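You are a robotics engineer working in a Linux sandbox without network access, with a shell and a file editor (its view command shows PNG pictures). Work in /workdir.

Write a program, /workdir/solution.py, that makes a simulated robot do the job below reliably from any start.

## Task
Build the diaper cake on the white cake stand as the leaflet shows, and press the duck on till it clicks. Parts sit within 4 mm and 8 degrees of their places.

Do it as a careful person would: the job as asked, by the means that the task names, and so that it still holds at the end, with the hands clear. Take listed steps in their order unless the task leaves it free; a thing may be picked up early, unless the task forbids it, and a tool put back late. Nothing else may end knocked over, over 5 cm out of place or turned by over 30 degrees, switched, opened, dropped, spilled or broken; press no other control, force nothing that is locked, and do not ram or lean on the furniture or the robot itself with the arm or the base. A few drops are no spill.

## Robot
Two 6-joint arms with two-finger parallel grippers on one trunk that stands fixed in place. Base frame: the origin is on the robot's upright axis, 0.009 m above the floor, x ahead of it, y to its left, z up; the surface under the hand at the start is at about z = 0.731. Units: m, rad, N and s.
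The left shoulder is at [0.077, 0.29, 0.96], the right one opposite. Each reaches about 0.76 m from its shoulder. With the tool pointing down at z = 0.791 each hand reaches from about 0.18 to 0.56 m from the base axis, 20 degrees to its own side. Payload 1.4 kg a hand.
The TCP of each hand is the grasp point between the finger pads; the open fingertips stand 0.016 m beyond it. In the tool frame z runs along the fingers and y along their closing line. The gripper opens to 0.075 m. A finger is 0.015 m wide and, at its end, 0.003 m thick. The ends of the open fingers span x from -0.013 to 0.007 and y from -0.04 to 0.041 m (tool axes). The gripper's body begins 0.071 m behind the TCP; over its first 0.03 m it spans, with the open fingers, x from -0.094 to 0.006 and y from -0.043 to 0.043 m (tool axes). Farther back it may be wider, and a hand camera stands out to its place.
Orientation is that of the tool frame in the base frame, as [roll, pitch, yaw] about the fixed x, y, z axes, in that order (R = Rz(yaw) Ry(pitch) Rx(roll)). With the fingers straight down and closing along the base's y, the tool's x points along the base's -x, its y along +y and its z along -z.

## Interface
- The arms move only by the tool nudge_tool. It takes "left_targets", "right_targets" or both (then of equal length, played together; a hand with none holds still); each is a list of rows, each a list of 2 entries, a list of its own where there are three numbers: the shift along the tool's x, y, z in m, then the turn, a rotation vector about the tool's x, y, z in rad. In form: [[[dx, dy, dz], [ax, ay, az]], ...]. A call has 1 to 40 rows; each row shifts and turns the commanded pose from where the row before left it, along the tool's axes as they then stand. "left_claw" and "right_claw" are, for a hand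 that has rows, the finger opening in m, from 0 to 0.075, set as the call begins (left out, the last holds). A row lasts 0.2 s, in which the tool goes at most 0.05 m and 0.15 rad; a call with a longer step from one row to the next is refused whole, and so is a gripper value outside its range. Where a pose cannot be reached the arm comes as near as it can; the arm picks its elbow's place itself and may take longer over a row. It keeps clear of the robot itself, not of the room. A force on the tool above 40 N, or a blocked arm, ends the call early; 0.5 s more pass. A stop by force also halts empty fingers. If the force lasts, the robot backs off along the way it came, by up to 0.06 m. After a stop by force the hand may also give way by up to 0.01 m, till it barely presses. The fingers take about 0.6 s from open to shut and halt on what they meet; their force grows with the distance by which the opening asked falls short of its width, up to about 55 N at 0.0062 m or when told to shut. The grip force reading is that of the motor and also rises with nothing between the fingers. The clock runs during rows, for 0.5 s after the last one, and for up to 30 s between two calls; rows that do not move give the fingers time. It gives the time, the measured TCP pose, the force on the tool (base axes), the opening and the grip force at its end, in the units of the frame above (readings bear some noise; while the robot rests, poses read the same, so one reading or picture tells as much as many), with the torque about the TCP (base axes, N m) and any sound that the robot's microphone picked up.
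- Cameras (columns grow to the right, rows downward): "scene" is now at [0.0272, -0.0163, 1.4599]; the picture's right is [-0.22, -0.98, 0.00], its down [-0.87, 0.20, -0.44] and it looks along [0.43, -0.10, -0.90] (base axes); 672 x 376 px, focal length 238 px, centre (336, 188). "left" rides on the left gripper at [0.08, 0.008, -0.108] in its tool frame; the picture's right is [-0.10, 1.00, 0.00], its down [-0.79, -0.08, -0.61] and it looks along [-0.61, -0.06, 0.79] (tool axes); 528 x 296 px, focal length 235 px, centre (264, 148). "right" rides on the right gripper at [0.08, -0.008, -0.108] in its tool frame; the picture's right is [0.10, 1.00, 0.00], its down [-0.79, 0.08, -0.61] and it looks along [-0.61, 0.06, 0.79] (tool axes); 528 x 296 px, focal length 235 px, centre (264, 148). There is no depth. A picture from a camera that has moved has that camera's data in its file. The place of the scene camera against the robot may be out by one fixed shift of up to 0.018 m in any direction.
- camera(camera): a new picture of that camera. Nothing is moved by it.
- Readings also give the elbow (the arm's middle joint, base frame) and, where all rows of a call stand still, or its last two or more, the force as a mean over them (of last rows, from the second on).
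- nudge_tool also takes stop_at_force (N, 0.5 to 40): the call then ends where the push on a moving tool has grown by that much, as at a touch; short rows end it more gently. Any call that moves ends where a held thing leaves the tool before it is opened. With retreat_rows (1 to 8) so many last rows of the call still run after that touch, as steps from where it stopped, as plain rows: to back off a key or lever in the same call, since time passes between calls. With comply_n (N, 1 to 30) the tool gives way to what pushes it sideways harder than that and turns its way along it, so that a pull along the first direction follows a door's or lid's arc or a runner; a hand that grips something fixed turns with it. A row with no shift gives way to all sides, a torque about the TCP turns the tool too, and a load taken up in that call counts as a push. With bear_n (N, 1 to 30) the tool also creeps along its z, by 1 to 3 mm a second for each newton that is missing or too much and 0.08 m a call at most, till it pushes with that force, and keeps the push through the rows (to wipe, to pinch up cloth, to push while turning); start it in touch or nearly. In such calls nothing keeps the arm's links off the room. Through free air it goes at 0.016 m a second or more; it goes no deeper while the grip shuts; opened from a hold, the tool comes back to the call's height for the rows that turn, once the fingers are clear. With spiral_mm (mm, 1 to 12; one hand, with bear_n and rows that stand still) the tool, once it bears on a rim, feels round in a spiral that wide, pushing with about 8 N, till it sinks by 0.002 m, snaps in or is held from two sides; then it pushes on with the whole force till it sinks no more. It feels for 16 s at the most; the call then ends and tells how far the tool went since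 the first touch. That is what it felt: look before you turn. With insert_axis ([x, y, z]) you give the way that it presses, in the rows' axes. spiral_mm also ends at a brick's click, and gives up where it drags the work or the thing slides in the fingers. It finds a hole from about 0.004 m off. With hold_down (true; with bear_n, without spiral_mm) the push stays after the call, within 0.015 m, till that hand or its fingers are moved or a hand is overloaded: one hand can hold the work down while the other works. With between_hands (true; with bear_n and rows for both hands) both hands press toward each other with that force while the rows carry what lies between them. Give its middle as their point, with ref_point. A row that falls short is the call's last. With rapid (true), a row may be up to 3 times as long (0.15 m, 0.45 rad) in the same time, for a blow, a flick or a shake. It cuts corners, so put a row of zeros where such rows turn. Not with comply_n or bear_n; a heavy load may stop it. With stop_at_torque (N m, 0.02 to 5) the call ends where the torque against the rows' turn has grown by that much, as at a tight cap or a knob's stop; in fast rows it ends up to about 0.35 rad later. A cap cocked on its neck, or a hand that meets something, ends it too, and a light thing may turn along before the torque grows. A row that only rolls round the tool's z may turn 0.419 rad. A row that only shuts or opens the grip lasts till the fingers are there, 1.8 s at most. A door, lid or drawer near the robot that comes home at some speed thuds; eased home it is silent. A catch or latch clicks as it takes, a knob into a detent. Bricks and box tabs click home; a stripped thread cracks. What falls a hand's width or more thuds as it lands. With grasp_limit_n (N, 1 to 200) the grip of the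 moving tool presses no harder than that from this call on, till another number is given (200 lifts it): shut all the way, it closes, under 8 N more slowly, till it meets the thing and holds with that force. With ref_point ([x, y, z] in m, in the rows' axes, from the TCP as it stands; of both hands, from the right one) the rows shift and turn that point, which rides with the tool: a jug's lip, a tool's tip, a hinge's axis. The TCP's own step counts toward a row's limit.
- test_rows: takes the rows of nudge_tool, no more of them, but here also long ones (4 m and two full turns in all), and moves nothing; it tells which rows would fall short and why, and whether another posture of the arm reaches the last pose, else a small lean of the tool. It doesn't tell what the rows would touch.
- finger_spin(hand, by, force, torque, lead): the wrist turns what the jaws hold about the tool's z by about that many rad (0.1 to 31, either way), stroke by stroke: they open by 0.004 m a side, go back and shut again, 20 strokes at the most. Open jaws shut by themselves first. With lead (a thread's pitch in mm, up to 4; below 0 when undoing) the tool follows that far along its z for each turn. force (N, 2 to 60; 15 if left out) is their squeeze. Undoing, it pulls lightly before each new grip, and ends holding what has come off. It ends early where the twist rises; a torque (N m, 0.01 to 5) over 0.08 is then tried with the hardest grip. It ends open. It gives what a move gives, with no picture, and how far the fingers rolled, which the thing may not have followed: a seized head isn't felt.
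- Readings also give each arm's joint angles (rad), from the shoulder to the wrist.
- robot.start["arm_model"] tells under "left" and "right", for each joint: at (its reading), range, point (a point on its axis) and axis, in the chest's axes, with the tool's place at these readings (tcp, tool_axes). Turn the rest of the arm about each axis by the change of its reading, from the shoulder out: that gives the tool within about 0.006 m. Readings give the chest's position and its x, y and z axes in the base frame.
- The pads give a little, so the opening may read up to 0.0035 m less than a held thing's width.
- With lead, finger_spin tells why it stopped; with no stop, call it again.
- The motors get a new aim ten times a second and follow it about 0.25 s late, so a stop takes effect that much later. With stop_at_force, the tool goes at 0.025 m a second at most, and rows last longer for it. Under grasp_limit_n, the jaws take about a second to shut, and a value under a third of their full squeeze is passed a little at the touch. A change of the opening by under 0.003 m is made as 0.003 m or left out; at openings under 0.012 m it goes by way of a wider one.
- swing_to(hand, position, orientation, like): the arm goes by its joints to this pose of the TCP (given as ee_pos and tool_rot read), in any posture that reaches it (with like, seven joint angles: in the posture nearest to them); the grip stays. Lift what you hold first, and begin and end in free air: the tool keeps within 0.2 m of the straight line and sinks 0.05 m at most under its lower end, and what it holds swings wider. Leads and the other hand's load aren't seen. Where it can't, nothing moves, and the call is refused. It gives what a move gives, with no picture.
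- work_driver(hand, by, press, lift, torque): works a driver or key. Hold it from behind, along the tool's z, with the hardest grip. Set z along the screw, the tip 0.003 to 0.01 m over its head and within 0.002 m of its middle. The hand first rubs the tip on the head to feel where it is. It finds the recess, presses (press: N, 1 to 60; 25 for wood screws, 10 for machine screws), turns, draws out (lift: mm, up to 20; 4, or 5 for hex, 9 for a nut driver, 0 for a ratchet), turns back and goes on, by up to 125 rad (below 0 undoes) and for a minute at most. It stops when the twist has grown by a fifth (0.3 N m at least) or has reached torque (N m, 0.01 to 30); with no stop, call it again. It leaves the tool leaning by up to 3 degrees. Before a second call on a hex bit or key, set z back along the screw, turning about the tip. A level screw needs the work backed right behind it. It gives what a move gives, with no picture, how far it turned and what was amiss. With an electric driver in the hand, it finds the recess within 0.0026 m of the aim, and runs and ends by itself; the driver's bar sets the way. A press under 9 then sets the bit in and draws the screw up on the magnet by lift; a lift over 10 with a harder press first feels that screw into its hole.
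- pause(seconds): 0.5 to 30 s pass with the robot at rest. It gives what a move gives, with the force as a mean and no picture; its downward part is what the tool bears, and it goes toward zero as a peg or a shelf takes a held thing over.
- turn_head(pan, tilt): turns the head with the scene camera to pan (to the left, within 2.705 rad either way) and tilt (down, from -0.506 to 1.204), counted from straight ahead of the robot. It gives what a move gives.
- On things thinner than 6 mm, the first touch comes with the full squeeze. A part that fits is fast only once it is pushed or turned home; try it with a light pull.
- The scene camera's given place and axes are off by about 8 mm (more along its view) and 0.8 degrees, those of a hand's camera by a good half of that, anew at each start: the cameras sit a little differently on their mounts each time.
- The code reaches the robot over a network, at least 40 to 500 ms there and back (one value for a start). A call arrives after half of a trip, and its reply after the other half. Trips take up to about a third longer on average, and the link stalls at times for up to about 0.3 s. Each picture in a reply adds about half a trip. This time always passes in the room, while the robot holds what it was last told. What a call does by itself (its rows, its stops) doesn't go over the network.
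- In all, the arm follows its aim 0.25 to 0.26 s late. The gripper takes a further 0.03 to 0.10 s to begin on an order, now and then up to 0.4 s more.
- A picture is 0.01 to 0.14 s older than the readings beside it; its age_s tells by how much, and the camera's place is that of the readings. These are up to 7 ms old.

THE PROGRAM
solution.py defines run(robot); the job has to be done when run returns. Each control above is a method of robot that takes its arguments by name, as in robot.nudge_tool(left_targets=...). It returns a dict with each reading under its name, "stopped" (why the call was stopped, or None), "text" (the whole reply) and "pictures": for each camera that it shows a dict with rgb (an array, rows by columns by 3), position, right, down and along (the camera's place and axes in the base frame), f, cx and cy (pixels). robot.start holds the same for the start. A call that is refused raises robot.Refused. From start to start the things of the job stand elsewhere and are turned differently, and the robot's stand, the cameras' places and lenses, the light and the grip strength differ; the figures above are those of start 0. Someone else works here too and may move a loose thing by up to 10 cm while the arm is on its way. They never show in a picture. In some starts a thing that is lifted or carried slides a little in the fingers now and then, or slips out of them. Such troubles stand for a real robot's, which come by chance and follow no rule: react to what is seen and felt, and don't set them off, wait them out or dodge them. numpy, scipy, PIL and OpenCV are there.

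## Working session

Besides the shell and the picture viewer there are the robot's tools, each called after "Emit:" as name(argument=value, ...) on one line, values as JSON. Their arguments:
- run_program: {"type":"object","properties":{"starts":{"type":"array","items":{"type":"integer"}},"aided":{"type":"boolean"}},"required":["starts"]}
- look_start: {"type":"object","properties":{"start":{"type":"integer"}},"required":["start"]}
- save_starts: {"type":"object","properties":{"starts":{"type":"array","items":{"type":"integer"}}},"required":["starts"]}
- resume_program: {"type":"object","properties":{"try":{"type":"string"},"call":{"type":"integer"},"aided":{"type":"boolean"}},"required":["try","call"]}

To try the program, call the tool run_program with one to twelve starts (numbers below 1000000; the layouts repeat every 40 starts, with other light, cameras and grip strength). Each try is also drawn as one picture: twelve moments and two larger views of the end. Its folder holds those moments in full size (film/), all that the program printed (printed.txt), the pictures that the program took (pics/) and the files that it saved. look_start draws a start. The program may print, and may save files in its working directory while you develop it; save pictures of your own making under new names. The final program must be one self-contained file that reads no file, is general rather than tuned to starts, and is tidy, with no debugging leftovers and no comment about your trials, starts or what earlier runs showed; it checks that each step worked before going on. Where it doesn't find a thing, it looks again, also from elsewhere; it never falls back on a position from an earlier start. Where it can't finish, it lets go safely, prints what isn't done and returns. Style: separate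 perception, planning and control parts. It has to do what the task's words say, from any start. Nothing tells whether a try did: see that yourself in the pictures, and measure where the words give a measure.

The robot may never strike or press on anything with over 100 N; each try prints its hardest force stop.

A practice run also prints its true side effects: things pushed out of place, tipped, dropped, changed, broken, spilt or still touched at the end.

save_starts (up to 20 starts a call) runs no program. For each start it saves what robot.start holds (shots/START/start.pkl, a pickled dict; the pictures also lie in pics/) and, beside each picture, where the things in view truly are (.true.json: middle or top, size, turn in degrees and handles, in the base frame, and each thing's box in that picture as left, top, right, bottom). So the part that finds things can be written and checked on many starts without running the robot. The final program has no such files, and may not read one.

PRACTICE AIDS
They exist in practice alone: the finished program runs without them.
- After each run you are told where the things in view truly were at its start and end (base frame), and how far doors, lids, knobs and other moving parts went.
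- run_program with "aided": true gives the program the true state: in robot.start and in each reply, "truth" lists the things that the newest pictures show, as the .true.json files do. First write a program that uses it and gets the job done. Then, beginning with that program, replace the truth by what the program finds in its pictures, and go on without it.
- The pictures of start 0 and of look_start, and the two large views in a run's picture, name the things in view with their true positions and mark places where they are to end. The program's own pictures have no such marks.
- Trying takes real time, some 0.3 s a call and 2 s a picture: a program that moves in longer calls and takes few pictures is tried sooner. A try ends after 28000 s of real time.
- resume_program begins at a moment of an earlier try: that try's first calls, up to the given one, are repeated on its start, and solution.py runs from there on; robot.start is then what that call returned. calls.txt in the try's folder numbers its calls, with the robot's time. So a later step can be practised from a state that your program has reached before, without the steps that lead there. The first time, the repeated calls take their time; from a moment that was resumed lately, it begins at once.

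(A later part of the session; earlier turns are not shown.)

View /workdir/v/a.png

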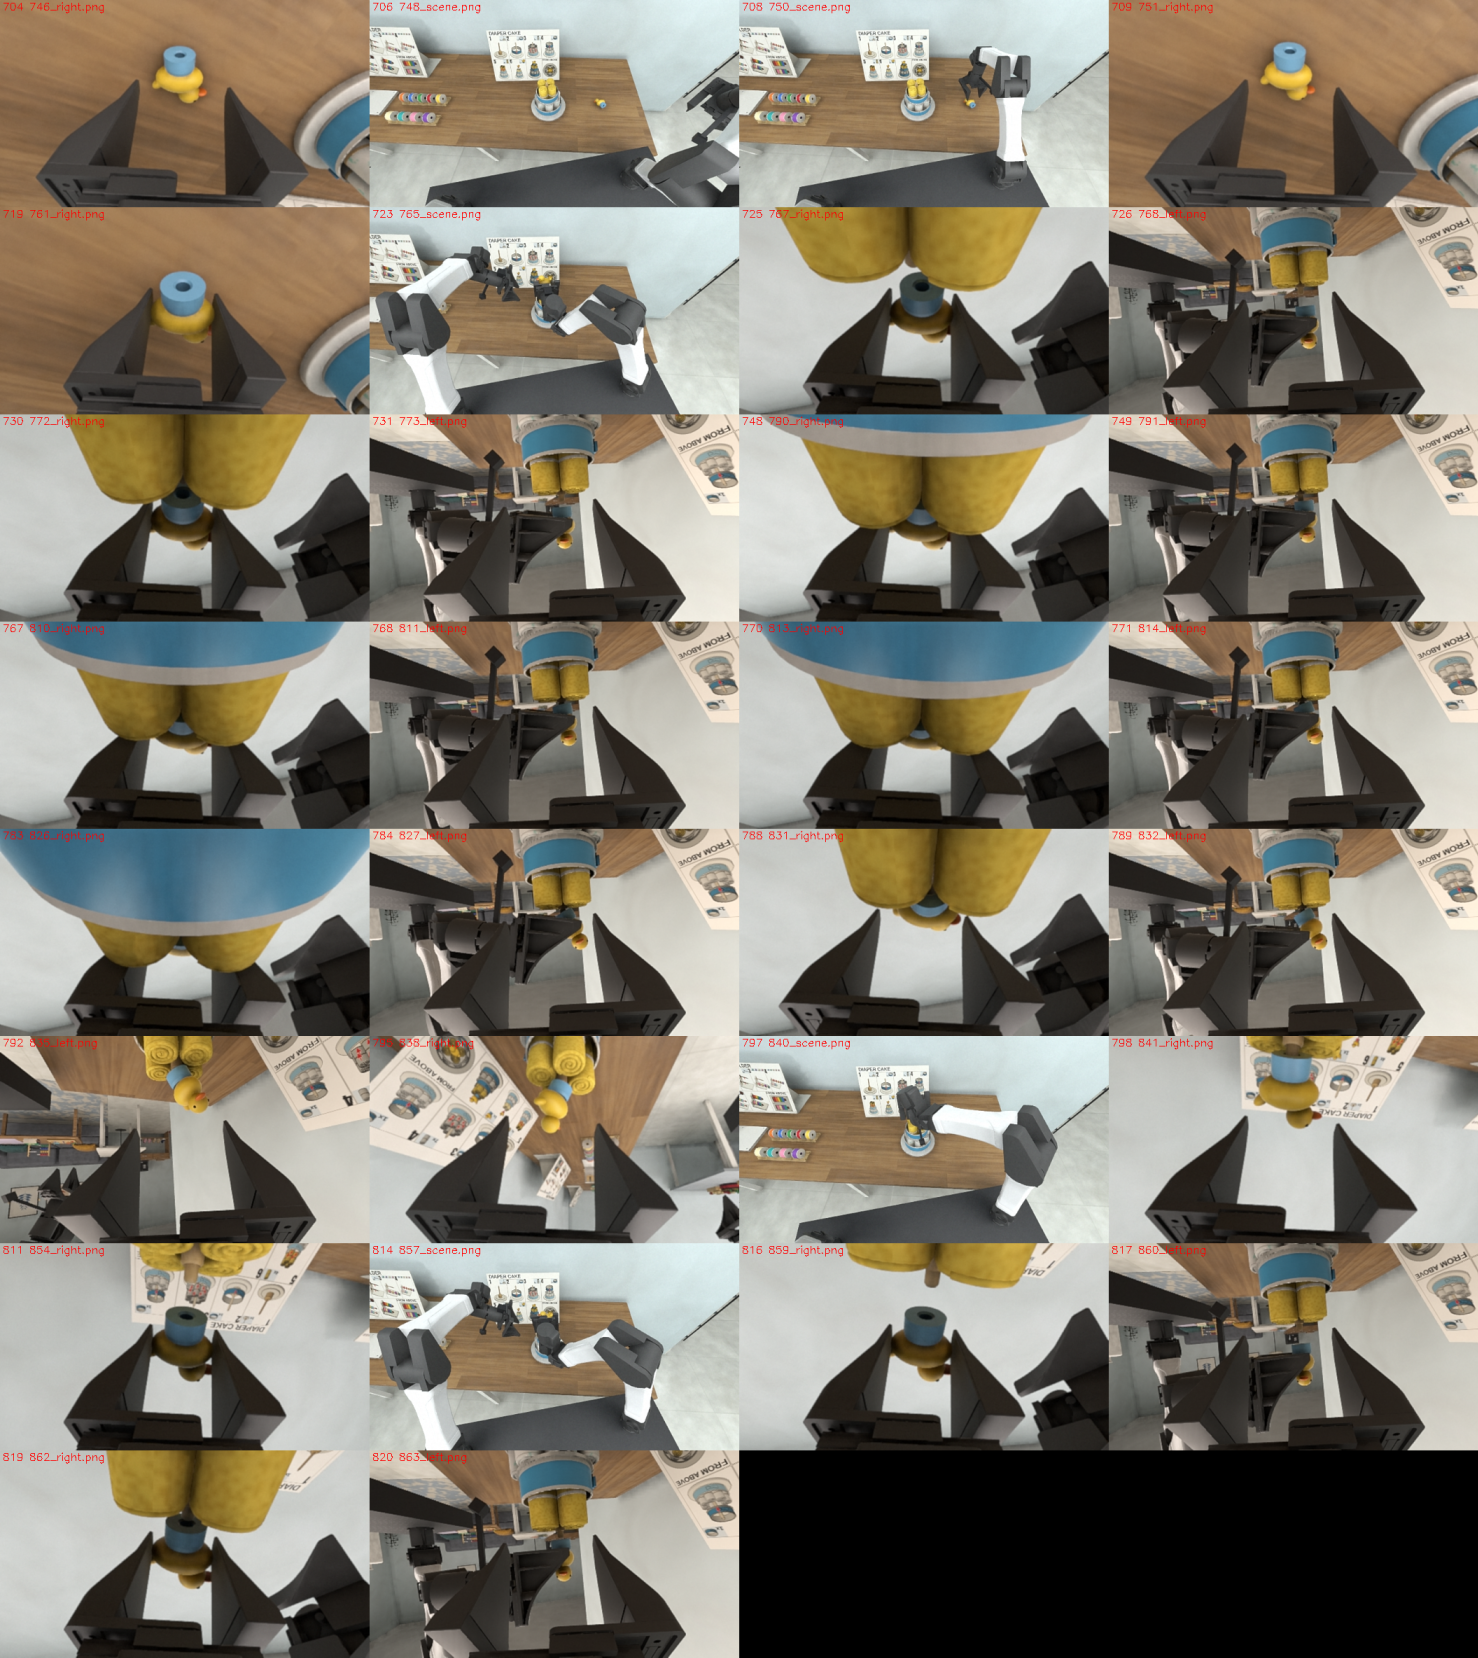

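```bash
cd /workdir && grep -n "def regain" solution.py && tail -8 solution.py && python -c "import core; print('ok')" && ls -d runs/05[6-9]* | tail -3
```

```text
2311:    def regain(self, arm, part, held):
    robot.save()


def choose(b):
    w = b.world; w.stand.anchor = shift(*w.stand.anchor[:3, 3])
    if not w.of(DUCK): raise Failed('no duck')
    b.seats = {DUCK: cake_seats(w.stand, choose_phase(w))[DUCK]}
Builder.choose_seats = choose
ok
runs/057_start3021
runs/057_start3022
runs/057_start3023
```

Emit:
run_program(starts=[3021,3020,3012,3061,3101,3060,3091,3056,3062,3064,3052,3043], aided=true)

```text
start 3021: the program ran to its end; ended at 301 s after 152 calls; force stops 0; side effects: none; picture: runs/058_start3021/film.png
truly, at the start (base frame, m): cake stand middle [0.574, -0.078, 0.837], turned -74.0 degrees; ribbon band middle [0.571, 0.134, 0.755], turned 9.0 degrees; cake tier middle [0.767, -0.27, 0.754], turned 59.0 degrees; diaper roll middle [0.459, -0.273, 0.775], turned -146.0 degrees; diaper roll middle [0.372, -0.034, 0.775], turned 87.0 degrees; diaper roll middle [0.415, 0.203, 0.775], turned 122.0 degrees; diaper roll middle [0.375, 0.278, 0.775], turned -10.0 degrees; diaper roll middle [0.454, 0.075, 0.775], turned -28.0 degrees; diaper roll middle [0.595, 0.306, 0.775], turned -87.0 degrees; diaper roll middle [0.359, 0.117, 0.775], turned 119.0 degrees; terry roll middle [0.535, -0.247, 0.775], turned -54.0 degrees; terry roll middle [0.582, -0.454, 0.775], turned -83.0 degrees; terry roll middle [0.561, -0.331, 0.775], turned 56.0 degrees; terry roll middle [0.502, -0.428, 0.775], turned -175.0 degrees; duck topper middle [0.785, -0.423, 0.749], turned 155.0 degrees; wide purple spool middle [0.332, 0.55,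 0.767], turned 12.0 degrees
truly, at the end (base frame, m): cake stand middle [0.574, -0.078, 0.837], turned -74.0 degrees; ribbon band middle [0.571, 0.134, 0.755], turned 9.0 degrees; cake tier middle [0.767, -0.27, 0.754], turned 59.0 degrees; diaper roll middle [0.459, -0.273, 0.775], turned -146.0 degrees; diaper roll middle [0.372, -0.034, 0.775], turned 87.0 degrees; diaper roll middle [0.415, 0.203, 0.775], turned 122.0 degrees; diaper roll middle [0.375, 0.278, 0.775], turned -10.0 degrees; diaper roll middle [0.454, 0.075, 0.775], turned -28.0 degrees; diaper roll middle [0.595, 0.306, 0.775], turned -87.0 degrees; diaper roll middle [0.359, 0.117, 0.775], turned 119.0 degrees; terry roll middle [0.535, -0.247, 0.775], turned -54.0 degrees; terry roll middle [0.582, -0.454, 0.775], turned -83.0 degrees; terry roll middle [0.561, -0.331, 0.775], turned 56.0 degrees; terry roll middle [0.502, -0.428, 0.775], turned -175.0 degrees; duck topper middle [0.575, -0.077, 0.965], turned 51.0 degrees; wide purple spool middle [0.332, 0.55, 0.767], turned 12.0 degrees
Setback: the duck topper is no longer where it was
Not done: ribbon band: 1 of 1 not in place; diaper roll: 7 of 7 not in place; cake tier: 1 of 1 not in place; terry roll: 4 of 4 not in place

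start 3020: the program ran to its end; ended at 239 s after 94 calls; force stops 0; side effects: none; picture: runs/058_start3020/film.png
truly, at the start (base frame, m): cake stand middle [0.512, -0.056, 0.841], turned -102.0 degrees; ribbon band middle [0.596, 0.145, 0.759], turned -103.0 degrees; cake tier middle [0.634, -0.304, 0.758], turned 180.0 degrees; diaper roll middle [0.417, 0.147, 0.778], turned 64.0 degrees; diaper roll middle [0.341, 0.039, 0.778], turned -122.0 degrees; diaper roll middle [0.553, 0.375, 0.778], turned 165.0 degrees; diaper roll middle [0.362, 0.194, 0.778], turned -109.0 degrees; diaper roll middle [0.465, 0.279, 0.778], turned 151.0 degrees; diaper roll middle [0.653, 0.257, 0.778], turned -144.0 degrees; diaper roll middle [0.44, 0.377, 0.778], turned 5.0 degrees; terry roll middle [0.3, -0.329, 0.778], turned -157.0 degrees; terry roll middle [0.351, -0.195, 0.778], turned -4.0 degrees; terry roll middle [0.297, -0.133, 0.778], turned 89.0 degrees; terry roll middle [0.348, -0.489, 0.778], turned -48.0 degrees; duck topper middle [0.472, -0.364, 0.752], turned 91.0 degrees
truly, at the end (base frame, m): cake stand middle [0.512, -0.056, 0.841], turned -102.0 degrees; ribbon band middle [0.596, 0.145, 0.759], turned -103.0 degrees; cake tier middle [0.634, -0.304, 0.758], turned 180.0 degrees; diaper roll middle [0.417, 0.147, 0.778], turned 64.0 degrees; diaper roll middle [0.341, 0.039, 0.778], turned -122.0 degrees; diaper roll middle [0.553, 0.375, 0.778], turned 165.0 degrees; diaper roll middle [0.362, 0.194, 0.778], turned -109.0 degrees; diaper roll middle [0.465, 0.279, 0.778], turned 151.0 degrees; diaper roll middle [0.653, 0.257, 0.778], turned -144.0 degrees; diaper roll middle [0.44, 0.377, 0.778], turned 5.0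 degrees; terry roll middle [0.3, -0.329, 0.778], turned -157.0 degrees; terry roll middle [0.351, -0.195, 0.778], turned -4.0 degrees; terry roll middle [0.297, -0.133, 0.778], turned 89.0 degrees; terry roll middle [0.348, -0.489, 0.778], turned -48.0 degrees; duck topper middle [0.512, -0.055, 0.968], turned 90.0 degrees
Not done: ribbon band: 1 of 1 not in place; diaper roll: 7 of 7 not in place; cake tier: 1 of 1 not in place; terry roll: 4 of 4 not in place

start 3012: the program ran to its end; ended at 222 s after 94 calls; force stops 0; side effects: none; picture: runs/058_start3012/film.png
truly, at the start (base frame, m): cake stand middle [0.439, -0.117, 0.838], turned -103.0 degrees; ribbon band middle [0.562, 0.15, 0.756], turned -119.0 degrees; cake tier middle [0.518, -0.363, 0.755], turned -82.0 degrees; diaper roll middle [0.249, -0.258, 0.776], turned 38.0 degrees; diaper roll middle [0.506, 0.408, 0.776], turned 62.0 degrees; diaper roll middle [0.382, 0.042, 0.776], turned 176.0 degrees; diaper roll middle [0.373, 0.162, 0.776], turned 14.0 degrees; diaper roll middle [0.307, 0.098, 0.776], turned -175.0 degrees; diaper roll middle [0.69, 0.282, 0.776], turned -19.0 degrees; diaper roll middle [0.534, 0.309, 0.776], turned 156.0 degrees; terry roll middle [0.637, -0.02, 0.776], turned 173.0 degrees; terry roll middle [0.602, -0.081, 0.776], turned -77.0 degrees; terry roll middle [0.358, -0.302, 0.776], turned -153.0 degrees; terry roll middle [0.266, -0.427, 0.776], turned 5.0 degrees; duck topper middle [0.409, -0.508, 0.75], turned 16.0 degrees; wide purple spool middle [0.499, 0.569, 0.768], turned -13.0 degrees
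truly, at the end (base frame, m): cake stand middle [0.439, -0.117, 0.838], turned -103.0 degrees; ribbon band middle [0.562, 0.15, 0.756], turned -119.0 degrees; cake tier middle [0.518, -0.363, 0.755], turned -82.0 degrees; diaper roll middle [0.249, -0.258, 0.776], turned 38.0 degrees; diaper roll middle [0.506, 0.408, 0.776], turned 62.0 degrees; diaper roll middle [0.382, 0.042, 0.776], turned 176.0 degrees; diaper roll middle [0.373, 0.162, 0.776], turned 14.0 degrees; diaper roll middle [0.307, 0.098, 0.776], turned -175.0 degrees; diaper roll middle [0.69, 0.282, 0.776], turned -19.0 degrees; diaper roll middle [0.534, 0.309, 0.776], turned 156.0 degrees; terry roll middle [0.637, -0.02, 0.776], turned 173.0 degrees; terry roll middle [0.602, -0.081, 0.776], turned -77.0 degrees; terry roll middle [0.358, -0.302, 0.776], turned -153.0 degrees; terry roll middle [0.266, -0.427, 0.776], turned 5.0 degrees; duck topper middle [0.44, -0.116, 0.965], turned 75.0 degrees; wide purple spool middle [0.499, 0.569, 0.768], turned -13.0 degrees
Not done: ribbon band: 1 of 1 not in place; diaper roll: 7 of 7 not in place; cake tier: 1 of 1 not in place; terry roll: 4 of 4 not in place

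start 3061: the program ran to its end; ended at 462 s after 168 calls; force stops 0; side effects: none; picture: runs/058_start3061/film.png
truly, at the start (base frame, m): cake stand middle [0.613, -0.018, 0.851], turned -74.0 degrees; ribbon band middle [0.609, 0.194, 0.768], turned 9.0 degrees; cake tier middle [0.806, -0.211, 0.767], turned 59.0 degrees; diaper roll middle [0.498, -0.214, 0.788], turned -146.0 degrees; diaper roll middle [0.411, 0.025, 0.788], turned 87.0 degrees; diaper roll middle [0.454, 0.262, 0.788], turned 122.0 degrees; diaper roll middle [0.414, 0.337, 0.788], turned -10.0 degrees; diaper roll middle [0.493, 0.135, 0.788], turned -28.0 degrees; diaper roll middle [0.633, 0.366, 0.788], turned -87.0 degrees; diaper roll middle [0.398, 0.177, 0.788], turned 119.0 degrees; terry roll middle [0.573, -0.187, 0.788], turned -54.0 degrees; terry roll middle [0.621, -0.394, 0.788], turned -83.0 degrees; terry roll middle [0.599, -0.271, 0.788], turned 56.0 degrees; terry roll middle [0.541, -0.368, 0.788], turned -175.0 degrees; duck topper middle [0.824, -0.363, 0.762], turned 155.0 degrees
truly, at the end (base frame, m): cake stand middle [0.613, -0.018, 0.851], turned -74.0 degrees; ribbon band middle [0.609, 0.194, 0.768], turned 9.0 degrees; cake tier middle [0.806, -0.211, 0.767], turned 59.0 degrees; diaper roll middle [0.498, -0.214, 0.788], turned -146.0 degrees; diaper roll middle [0.411, 0.025, 0.788], turned 87.0 degrees; diaper roll middle [0.454, 0.262, 0.788], turned 122.0 degrees; diaper roll middle [0.414, 0.337, 0.788], turned -10.0 degrees; diaper roll middle [0.493, 0.135, 0.788], turned -28.0 degrees; diaper roll middle [0.633, 0.366, 0.788], turned -87.0 degrees; diaper roll middle [0.398, 0.177, 0.788], turned 119.0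 degrees; terry roll middle [0.573, -0.187, 0.788], turned -54.0 degrees; terry roll middle [0.45, -0.053, 0.788], turned -47.0 degrees; terry roll middle [0.599, -0.271, 0.788], turned 56.0 degrees; terry roll middle [0.394, 0.094, 0.788], turned -1.0 degrees; duck topper middle [0.528, -0.5, 0.762], turned -168.0 degrees; wide purple spool middle [0.371, 0.61, 0.78], turned 12.0 degrees
Setback: the right arm did not get there: stopped in row 8 (right hand): the held thing left the tool; the commanded pose is now the measured one
Setback: no hand can bring the duck topper to its place
Setback: no hand can bring the duck topper to its place
Setback: no hand can bring the duck topper to its place
Setback: no hand can bring the duck topper to its place
Setback: no hand can bring the duck topper to its place
Setback: no hand can bring the duck topper to its place
Not done: ribbon band: 1 of 1 not in place; diaper roll: 7 of 7 not in place; cake tier: 1 of 1 not in place; terry roll: 4 of 4 not in place; duck topper: 1 of 1 not in place; the duck has not clicked

start 3101: the program ran to its end; ended at 409 s after 173 calls; force stops 0; side effects: none; picture: runs/058_start3101/film.png
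truly, at the start (base frame, m): cake stand middle [0.574, -0.078, 0.855], turned -74.0 degrees; ribbon band middle [0.571, 0.135, 0.773], turned 9.0 degrees; cake tier middle [0.767, -0.27, 0.772], turned 59.0 degrees; diaper roll middle [0.459, -0.273, 0.792], turned -146.0 degrees; diaper roll middle [0.372, -0.034, 0.792], turned 87.0 degrees; diaper roll middle [0.415, 0.203, 0.792], turned 122.0 degrees; diaper roll middle [0.375, 0.278, 0.792], turned -10.0 degrees; diaper roll middle [0.454, 0.076, 0.792], turned -28.0 degrees; diaper roll middle [0.595, 0.307, 0.792], turned -87.0 degrees; diaper roll middle [0.359, 0.117, 0.792], turned 119.0 degrees; terry roll middle [0.535, -0.246, 0.792], turned -54.0 degrees; terry roll middle [0.582, -0.454, 0.792], turned -83.0 degrees; terry roll middle [0.561, -0.33, 0.792], turned 56.0 degrees; terry roll middle [0.502, -0.427, 0.792], turned -175.0 degrees; duck topper middle [0.785, -0.423, 0.766], turned 155.0 degrees; wide purple spool middle [0.332, 0.551, 0.784], turned 12.0 degrees
truly, at the end (base frame, m): cake stand middle [0.573, -0.078, 0.855], turned -73.0 degrees; ribbon band middle [0.571, 0.135, 0.773], turned 9.0 degrees; cake tier middle [0.767, -0.27, 0.772], turned 59.0 degrees; diaper roll middle [0.459, -0.273, 0.792], turned -146.0 degrees; diaper roll middle [0.372, -0.034, 0.792], turned 87.0 degrees; diaper roll middle [0.415, 0.203, 0.792], turned 122.0 degrees; diaper roll middle [0.375, 0.278, 0.792], turned -10.0 degrees; diaper roll middle [0.454, 0.076, 0.792], turned -28.0 degrees; diaper roll middle [0.595, 0.307, 0.792], turned -87.0 degrees; diaper roll middle [0.359, 0.117, 0.792], turned 119.0 degrees; terry roll middle [0.535, -0.246, 0.792], turned -54.0 degrees; terry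 roll middle [0.582, -0.454, 0.792], turned -83.0 degrees; terry roll middle [0.561, -0.33, 0.792], turned 56.0 degrees; terry roll middle [0.502, -0.427, 0.792], turned -175.0 degrees; duck topper middle [0.574, -0.078, 0.982], turned 48.0 degrees; wide purple spool middle [0.332, 0.551, 0.784], turned 12.0 degrees
Setback: the duck topper is no longer where it was
Setback: the right arm finds no way back
Not done: ribbon band: 1 of 1 not in place; diaper roll: 7 of 7 not in place; cake tier: 1 of 1 not in place; terry roll: 4 of 4 not in place

start 3060: the program ran to its end; ended at 308 s after 160 calls; force stops 0; side effects: none; picture: runs/058_start3060/film.png
truly, at the start (base frame, m): cake stand middle [0.512, -0.056, 0.837], turned -102.0 degrees; ribbon band middle [0.596, 0.145, 0.755], turned -103.0 degrees; cake tier middle [0.634, -0.304, 0.754], turned 180.0 degrees; diaper roll middle [0.417, 0.147, 0.775], turned 64.0 degrees; diaper roll middle [0.341, 0.039, 0.775], turned -122.0 degrees; diaper roll middle [0.553, 0.375, 0.775], turned 165.0 degrees; diaper roll middle [0.362, 0.194, 0.775], turned -109.0 degrees; diaper roll middle [0.465, 0.279, 0.775], turned 151.0 degrees; diaper roll middle [0.653, 0.257, 0.775], turned -144.0 degrees; diaper roll middle [0.44, 0.377, 0.775], turned 5.0 degrees; terry roll middle [0.3, -0.329, 0.775], turned -157.0 degrees; terry roll middle [0.351, -0.195, 0.775], turned -4.0 degrees; terry roll middle [0.297, -0.133, 0.775], turned 89.0 degrees; terry roll middle [0.348, -0.489, 0.775], turned -48.0 degrees; duck topper middle [0.472, -0.364, 0.749], turned 91.0 degrees
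truly, at the end (base frame, m): cake stand middle [0.512, -0.056, 0.837], turned -102.0 degrees; ribbon band middle [0.596, 0.145, 0.755], turned -103.0 degrees; cake tier middle [0.634, -0.304, 0.754], turned 180.0 degrees; diaper roll middle [0.417, 0.147, 0.775], turned 64.0 degrees; diaper roll middle [0.341, 0.039, 0.775], turned -122.0 degrees; diaper roll middle [0.553, 0.375, 0.775], turned 165.0 degrees; diaper roll middle [0.362, 0.194, 0.775], turned -109.0 degrees; diaper roll middle [0.465, 0.279, 0.775], turned 151.0 degrees; diaper roll middle [0.653, 0.257, 0.775], turned -144.0 degrees; diaper roll middle [0.44, 0.377, 0.775], turned 5.0 degrees; terry roll middle [0.3, -0.329, 0.775], turned -157.0 degrees; terry roll middle [0.351, -0.195, 0.775], turned -4.0 degrees; terry roll middle [0.297, -0.133, 0.775], turned 89.0 degrees; terry roll middle [0.348, -0.489, 0.775], turned -48.0 degrees; duck topper middle [0.512, -0.055, 0.964], turned 88.0 degrees
Setback: the duck topper did not lie well in the hand
Not done: ribbon band: 1 of 1 not in place; diaper roll: 7 of 7 not in place; cake tier: 1 of 1 not in place; terry roll: 4 of 4 not in place

start 3091: the program ran to its end; ended at 387 s after 150 calls; force stops 0; side effects: none; picture: runs/058_start3091/film.png
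truly, at the start (base frame, m): cake stand middle [0.575, -0.056, 0.842], turned 92.0 degrees; ribbon band middle [0.607, 0.211, 0.76], turned -90.0 degrees; cake tier middle [0.678, -0.27, 0.759], turned -32.0 degrees; diaper roll middle [0.569, 0.344, 0.78], turned -58.0 degrees; diaper roll middle [0.399, -0.015, 0.78], turned -166.0 degrees; diaper roll middle [0.371, 0.359, 0.78], turned 90.0 degrees; diaper roll middle [0.406, 0.058, 0.78], turned -62.0 degrees; diaper roll middle [0.483, 0.093, 0.78], turned -51.0 degrees; diaper roll middle [0.472, 0.225, 0.78], turned -56.0 degrees; diaper roll middle [0.38, 0.132, 0.78], turned -101.0 degrees; terry roll middle [0.389, -0.257, 0.78], turned -25.0 degrees; terry roll middle [0.411, -0.161, 0.78], turned -99.0 degrees; terry roll middle [0.484, -0.301, 0.78], turned 170.0 degrees; terry roll middle [0.462, -0.38, 0.78], turned -160.0 degrees; duck topper middle [0.575, -0.426, 0.754], turned 54.0 degrees; wide purple spool middle [0.442, 0.639, 0.772], turned 0.0 degrees
truly, at the end (base frame, m): cake stand middle [0.575, -0.056, 0.842], turned 92.0 degrees; ribbon band middle [0.607, 0.211, 0.76], turned -90.0 degrees; cake tier middle [0.678, -0.27, 0.759], turned -32.0 degrees; diaper roll middle [0.569, 0.344, 0.78], turned -58.0 degrees; diaper roll middle [0.399, -0.015, 0.78], turned -166.0 degrees; diaper roll middle [0.371, 0.359, 0.78], turned 90.0 degrees; diaper roll middle [0.406, 0.058, 0.78], turned -62.0 degrees; diaper roll middle [0.483, 0.093, 0.78], turned -51.0 degrees; diaper roll middle [0.472, 0.225, 0.78], turned -56.0 degrees; diaper roll middle [0.38, 0.132, 0.78], turned -101.0 degrees; terry roll middle [0.389, -0.257, 0.78], turned -25.0 degrees; terry roll middle [0.411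, -0.161, 0.78], turned -99.0 degrees; terry roll middle [0.484, -0.301, 0.78], turned 170.0 degrees; terry roll middle [0.372, -0.088, 0.78], turned -117.0 degrees; duck topper middle [0.574, -0.055, 0.97], turned 128.0 degrees; wide purple spool middle [0.442, 0.639, 0.772], turned 0.0 degrees
Setback: the duck topper is not squarely between the fingers
Not done: ribbon band: 1 of 1 not in place; diaper roll: 7 of 7 not in place; cake tier: 1 of 1 not in place; terry roll: 4 of 4 not in place

start 3056: the program ran to its end; ended at 383 s after 189 calls; force stops 0; side effects: none; picture: runs/058_start3056/film.png
truly, at the start (base frame, m): cake stand middle [0.419, -0.07, 0.836], turned -103.0 degrees; ribbon band middle [0.512, 0.137, 0.754], turned 162.0 degrees; cake tier middle [0.449, -0.287, 0.753], turned 18.0 degrees; diaper roll middle [0.199, -0.139, 0.773], turned 18.0 degrees; diaper roll middle [0.34, 0.268, 0.773], turned 159.0 degrees; diaper roll middle [0.247, -0.065, 0.773], turned 114.0 degrees; diaper roll middle [0.251, 0.123, 0.773], turned 167.0 degrees; diaper roll middle [0.388, 0.34, 0.773], turned 94.0 degrees; diaper roll middle [0.456, 0.3, 0.773], turned -66.0 degrees; diaper roll middle [0.539, 0.359, 0.773], turned 41.0 degrees; terry roll middle [0.342, 0.098, 0.773], turned -36.0 degrees; terry roll middle [0.236, -0.264, 0.773], turned -106.0 degrees; terry roll middle [0.2, -0.423, 0.773], turned -61.0 degrees; terry roll middle [0.203, -0.337, 0.773], turned -72.0 degrees; duck topper middle [0.282, -0.46, 0.747], turned -45.0 degrees
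truly, at the end (base frame, m): cake stand middle [0.404, -0.092, 0.836], turned -104.0 degrees; ribbon band middle [0.512, 0.137, 0.754], turned 162.0 degrees; cake tier middle [0.448, -0.294, 0.753], turned 17.0 degrees; diaper roll middle [0.199, -0.139, 0.773], turned 18.0 degrees; diaper roll middle [0.34, 0.268, 0.773], turned 159.0 degrees; diaper roll middle [0.247, -0.065, 0.773], turned 114.0 degrees; diaper roll middle [0.251, 0.123, 0.773], turned 167.0 degrees; diaper roll middle [0.388, 0.34, 0.773], turned 94.0 degrees; diaper roll middle [0.456, 0.3, 0.773], turned -66.0 degrees; diaper roll middle [0.539, 0.359, 0.773], turned 41.0 degrees; terry roll middle [0.342, 0.098, 0.773], turned -36.0 degrees; terry roll middle [0.236, -0.264, 0.773], turned -106.0 degrees; terry roll middle [0.2, -0.423, 0.773], turned -61.0 degrees; terry roll middle [0.203, -0.337, 0.773], turned -72.0 degrees; duck topper middle [0.404, -0.091, 0.963], turned 84.0 degrees; wide purple spool middle [0.428, 0.637, 0.765], turned -11.0 degrees
Setback: the right arm did not get there: stopped in row 6 (right hand): the held thing left the tool; the commanded pose is now the measured one
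Not done: ribbon band: 1 of 1 not in place; diaper roll: 7 of 7 not in place; cake tier: 1 of 1 not in place; terry roll: 4 of 4 not in place

start 3062: the program ran to its end; ended at 324 s after 138 calls; force stops 0; side effects: none; picture: runs/058_start3062/film.png
truly, at the start (base frame, m): cake stand middle [0.598, 0.037, 0.843], turned 168.0 degrees; ribbon band middle [0.647, 0.28, 0.761], turned 22.0 degrees; cake tier middle [0.612, -0.216, 0.76], turned 104.0 degrees; diaper roll middle [0.487, 0.237, 0.781], turned -94.0 degrees; diaper roll middle [0.396, 0.04, 0.781], turned -140.0 degrees; diaper roll middle [0.381, 0.333, 0.781], turned -56.0 degrees; diaper roll middle [0.397, 0.226, 0.781], turned 127.0 degrees; diaper roll middle [0.594, 0.501, 0.781], turned 93.0 degrees; diaper roll middle [0.397, 0.157, 0.781], turned -96.0 degrees; diaper roll middle [0.457, 0.362, 0.781], turned -78.0 degrees; terry roll middle [0.414, -0.258, 0.781], turned 93.0 degrees; terry roll middle [0.483, -0.129, 0.781], turned 8.0 degrees; terry roll middle [0.567, -0.375, 0.781], turned -41.0 degrees; terry roll middle [0.475, -0.245, 0.781], turned -12.0 degrees; duck topper middle [0.717, -0.357, 0.755], turned 158.0 degrees
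truly, at the end (base frame, m): cake stand middle [0.598, 0.037, 0.843], turned 168.0 degrees; ribbon band middle [0.647, 0.28, 0.761], turned 22.0 degrees; cake tier middle [0.612, -0.216, 0.76], turned 104.0 degrees; diaper roll middle [0.487, 0.237, 0.781], turned -94.0 degrees; diaper roll middle [0.396, 0.04, 0.781], turned -140.0 degrees; diaper roll middle [0.381, 0.333, 0.781], turned -56.0 degrees; diaper roll middle [0.397, 0.226, 0.781], turned 127.0 degrees; diaper roll middle [0.594, 0.501, 0.781], turned 93.0 degrees; diaper roll middle [0.397, 0.157, 0.781], turned -96.0 degrees; diaper roll middle [0.457, 0.362, 0.781], turned -78.0 degrees; terry roll middle [0.414, -0.258, 0.781], turned 93.0 degrees; terry roll middle [0.483, -0.129, 0.781], turned 8.0 degrees; terry roll middle [0.567, -0.375, 0.781], turned -41.0 degrees; terry roll middle [0.475, -0.245, 0.781], turned -12.0 degrees; duck topper middle [0.599, 0.038, 0.97], turned 36.0 degrees; wide purple spool middle [0.436, 0.698, 0.773], turned 3.0 degrees
Not done: ribbon band: 1 of 1 not in place; diaper roll: 7 of 7 not in place; cake tier: 1 of 1 not in place; terry roll: 4 of 4 not in place

start 3064: the program ran to its end; ended at 242 s after 119 calls; force stops 0; side effects: none; picture: runs/058_start3064/film.png
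truly, at the start (base frame, m): cake stand middle [0.553, 0.123, 0.847], turned -83.0 degrees; ribbon band middle [0.582, 0.472, 0.764], turned -95.0 degrees; cake tier middle [0.751, -0.062, 0.763], turned 177.0 degrees; diaper roll middle [0.37, 0.071, 0.784], turned -113.0 degrees; diaper roll middle [0.31, 0.42, 0.784], turned 125.0 degrees; diaper roll middle [0.492, 0.312, 0.784], turned 13.0 degrees; diaper roll middle [0.385, 0.345, 0.784], turned -6.0 degrees; diaper roll middle [0.44, 0.43, 0.784], turned 147.0 degrees; diaper roll middle [0.347, 0.158, 0.784], turned -148.0 degrees; diaper roll middle [0.332, 0.559, 0.784], turned -39.0 degrees; terry roll middle [0.437, -0.25, 0.784], turned -65.0 degrees; terry roll middle [0.647, -0.213, 0.784], turned 79.0 degrees; terry roll middle [0.584, -0.265, 0.784], turned 158.0 degrees; terry roll middle [0.415, -0.056, 0.784], turned 63.0 degrees; duck topper middle [0.544, -0.045, 0.758], turned 52.0 degrees; wide purple spool middle [0.327, 0.754, 0.776], turned 9.0 degrees
truly, at the end (base frame, m): cake stand middle [0.552, 0.123, 0.847], turned -83.0 degrees; ribbon band middle [0.582, 0.472, 0.764], turned -95.0 degrees; cake tier middle [0.751, -0.062, 0.763], turned 177.0 degrees; diaper roll middle [0.37, 0.071, 0.784], turned -113.0 degrees; diaper roll middle [0.31, 0.42, 0.784], turned 125.0 degrees; diaper roll middle [0.492, 0.312, 0.784], turned 13.0 degrees; diaper roll middle [0.385, 0.345, 0.784], turned -6.0 degrees; diaper roll middle [0.44, 0.43, 0.784], turned 147.0 degrees; diaper roll middle [0.347, 0.158, 0.784], turned -148.0 degrees; diaper roll middle [0.332, 0.559, 0.784], turned -39.0 degrees; terry roll middle [0.437, -0.25, 0.784], turned -65.0 degrees; terry roll middle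 [0.647, -0.213, 0.784], turned 79.0 degrees; terry roll middle [0.584, -0.265, 0.784], turned 158.0 degrees; terry roll middle [0.415, -0.056, 0.784], turned 63.0 degrees; duck topper middle [0.551, 0.123, 0.974], turned 133.0 degrees; wide purple spool middle [0.327, 0.754, 0.776], turned 9.0 degrees
Not done: ribbon band: 1 of 1 not in place; diaper roll: 7 of 7 not in place; cake tier: 1 of 1 not in place; terry roll: 4 of 4 not in place

start 3052: the program ran to its end; ended at 678 s after 290 calls; force stops 0; side effects: none; picture: runs/058_start3052/film.png
truly, at the start (base frame, m): cake stand middle [0.439, -0.117, 0.841], turned -103.0 degrees; ribbon band middle [0.562, 0.15, 0.759], turned -119.0 degrees; cake tier middle [0.518, -0.363, 0.758], turned -82.0 degrees; diaper roll middle [0.249, -0.258, 0.779], turned 38.0 degrees; diaper roll middle [0.506, 0.408, 0.779], turned 62.0 degrees; diaper roll middle [0.382, 0.042, 0.779], turned 176.0 degrees; diaper roll middle [0.373, 0.162, 0.779], turned 14.0 degrees; diaper roll middle [0.307, 0.098, 0.779], turned -175.0 degrees; diaper roll middle [0.69, 0.282, 0.779], turned -19.0 degrees; diaper roll middle [0.534, 0.309, 0.779], turned 156.0 degrees; terry roll middle [0.637, -0.02, 0.779], turned 173.0 degrees; terry roll middle [0.602, -0.081, 0.779], turned -77.0 degrees; terry roll middle [0.358, -0.302, 0.779], turned -153.0 degrees; terry roll middle [0.266, -0.427, 0.779], turned 5.0 degrees; duck topper middle [0.409, -0.508, 0.753], turned 16.0 degrees; wide purple spool middle [0.499, 0.569, 0.771], turned -13.0 degrees
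truly, at the end (base frame, m): cake stand middle [0.433, -0.115, 0.841], turned -104.0 degrees; ribbon band middle [0.562, 0.15, 0.759], turned -119.0 degrees; cake tier middle [0.518, -0.363, 0.758], turned -82.0 degrees; diaper roll middle [0.249, -0.258, 0.779], turned 38.0 degrees; diaper roll middle [0.506, 0.408, 0.779], turned 62.0 degrees; diaper roll middle [0.382, 0.042, 0.779], turned 176.0 degrees; diaper roll middle [0.373, 0.162, 0.779], turned 14.0 degrees; diaper roll middle [0.307, 0.098, 0.779], turned -175.0 degrees; diaper roll middle [0.69, 0.282, 0.779], turned -19.0 degrees; diaper roll middle [0.534, 0.309, 0.779], turned 156.0 degrees; terry roll middle [0.637, -0.02, 0.779], turned 173.0 degrees; terry roll middle [0.602, -0.081, 0.779], turned -77.0 degrees; terry roll middle [0.275, -0.133, 0.779], turned -112.0 degrees; terry roll middle [0.266, -0.427, 0.779], turned 5.0 degrees; duck topper middle [0.433, -0.114, 0.969], turned 71.0 degrees; wide purple spool middle [0.499, 0.569, 0.771], turned -13.0 degrees
Setback: the duck topper is not squarely between the fingers
Setback: the duck topper has slipped out of the fingers
Setback: the duck topper is not squarely between the fingers
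Setback: the duck topper is not squarely between the fingers
Setback: the duck topper cannot be set down as it is held
Not done: ribbon band: 1 of 1 not in place; diaper roll: 7 of 7 not in place; cake tier: 1 of 1 not in place; terry roll: 4 of 4 not in place

start 3043: the program ran to its end; ended at 280 s after 127 calls; force stops 0; side effects: none; picture: runs/058_start3043/film.png
truly, at the start (base frame, m): cake stand middle [0.466, -0.084, 0.85], turned -77.0 degrees; ribbon band middle [0.492, 0.135, 0.768], turned 94.0 degrees; cake tier middle [0.596, -0.261, 0.767], turned -88.0 degrees; diaper roll middle [0.638, -0.012, 0.788], turned 37.0 degrees; diaper roll middle [0.311, -0.049, 0.788], turned 80.0 degrees; diaper roll middle [0.345, -0.181, 0.788], turned 107.0 degrees; diaper roll middle [0.318, 0.231, 0.788], turned -12.0 degrees; diaper roll middle [0.278, 0.122, 0.788], turned -97.0 degrees; diaper roll middle [0.404, 0.267, 0.788], turned -125.0 degrees; diaper roll middle [0.224, 0.24, 0.788], turned -162.0 degrees; terry roll middle [0.648, -0.415, 0.788], turned -175.0 degrees; terry roll middle [0.414, -0.383, 0.788], turned -165.0 degrees; terry roll middle [0.445, -0.555, 0.788], turned -68.0 degrees; terry roll middle [0.466, -0.453, 0.788], turned -132.0 degrees; duck topper middle [0.56, -0.433, 0.762], turned 59.0 degrees
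truly, at the end (base frame, m): cake stand middle [0.467, -0.085, 0.85], turned -77.0 degrees; ribbon band middle [0.492, 0.135, 0.768], turned 94.0 degrees; cake tier middle [0.596, -0.261, 0.767], turned -88.0 degrees; diaper roll middle [0.638, -0.012, 0.788], turned 37.0 degrees; diaper roll middle [0.311, -0.049, 0.788], turned 80.0 degrees; diaper roll middle [0.345, -0.181, 0.788], turned 107.0 degrees; diaper roll middle [0.318, 0.231, 0.788], turned -12.0 degrees; diaper roll middle [0.278, 0.122, 0.788], turned -97.0 degrees; diaper roll middle [0.404, 0.267, 0.788], turned -125.0 degrees; diaper roll middle [0.224, 0.24, 0.788], turned -162.0 degrees; terry roll middle [0.648, -0.415, 0.788], turned -175.0 degrees; terry roll middle [0.414, -0.383, 0.788], turned -165.0 degrees; terry roll middle [0.445, -0.555, 0.788], turned -68.0 degrees; terry roll middle [0.466, -0.453, 0.788], turned -132.0 degrees; duck topper middle [0.467, -0.084, 0.977], turned 73.0 degrees; wide purple spool middle [0.219, 0.54, 0.78], turned 13.0 degrees
Not done: ribbon band: 1 of 1 not in place; diaper roll: 7 of 7 not in place; cake tier: 1 of 1 not in place; terry roll: 4 of 4 not in place
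```

```bash
cd /workdir && ls && wc -l src/p*.py && cat tr.sh && ls runs | tail -15
```

```text
aim.py
bow.pkl
bow2.pkl
bowdata.py
bowdata2.py
build.py
bw.pkl
core.py
dbg.py
det4.pkl
det7.pkl
duckdata.py
e1.py
e10.py
e11.py
e12.py
e13.py
e14.py
e15.py
e16.py
e2.py
e3.py
e4.py
e5.py
e6.py
e7.py
e8.py
e9.py
ed.py
final_v1.py
final_v2.py
final_v3.py
final_v4.py
lg.py
lib1.py
mock.py
mont.py
mounts.pkl
old
ov.py
pc.py
pics
replay.py
runs
score.py
shots
solution.py
src
src_v1
src_v2
src_v3
src_v4
src_v5
src_v6
src_v7
src_v8
src_v9
start0
t_14.py
t_97.py
t_97b.py
t_b62.py
t_body.py
t_body2.py
t_body3.py
t_bow.py
t_bow0.py
t_bow2.py
t_bow3.py
t_bow4.py
t_bow5.py
t_bow6.py
t_bw.py
t_bw2.py
t_by.py
t_by2.py
t_c42.py
t_cal.py
t_col.py
t_col2.py
t_cor.py
t_cor2.py
t_det.py
t_det2.py
t_det3.py
t_det4.py
t_det5.py
t_det6.py
t_det7.py
t_dg.py
t_dim.py
t_dist.py
t_duck.py
t_duck2.py
t_dv.py
t_dy.py
t_el.py
t_est.py
t_ev.py
t_ev2.py
t_ex.py
t_far.py
t_far2.py
t_fl.py
t_fl2.py
t_fork.py
t_forkr.py
t_fr.py
t_fr2.py
t_gap.py
t_gap2.py
t_h.py
t_hist.py
t_j.py
t_jam.py
t_jj.py
t_k.py
t_lag.py
t_last.py
t_lay.py
t_ld.py
t_ly.py
t_ly2.py
t_m46.py
t_m56.py
t_mv.py
t_oor.py
t_oor2.py
t_p.py
t_pb.py
t_ph.py
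t_plan.py
t_pr.py
t_pth.py
t_push.py
t_r2.py
t_r30.py
t_res.py
t_ring.py
t_ring2.py
t_rk.py
t_sc.py
t_seat.py
t_sl.py
t_slot.py
t_slp.py
t_sp.py
t_st.py
t_stuck.py
t_take.py
t_take2.py
tab2.py
tools.py
tr.sh
tt.py
v
vis1.py
x1.py
zd.py
zz.py
   262 src/p0_model.py
   585 src/p1_see.py
   390 src/p2_world.py
   549 src/p3_plan.py
   223 src/p4_control.py
   531 src/p5_job.py
  2540 total
#!/bin/bash
# tr.sh RUN START from to
awk -v a=$3 -v b=$4 '$1+0>=a && $1+0<=b' runs/$(printf %03d $1)_start$2/trace.txt | sed 's/  */ /g; s/\[ /[/g; s/est-true/e/; s/true yaw/ty/; s/\.0 tilt/ t/g; s/ miss//; s/ look//; s/ F \[.*//; s/diaper at//; s/ribbon at//; s/duck t at//; s/cake t at//; s/terry at//' | cut -c1-170
057_start3021
057_start3022
057_start3023
058_start3012
058_start3020
058_start3021
058_start3043
058_start3052
058_start3056
058_start3060
058_start3061
058_start3062
058_start3064
058_start3091
058_start3101
```

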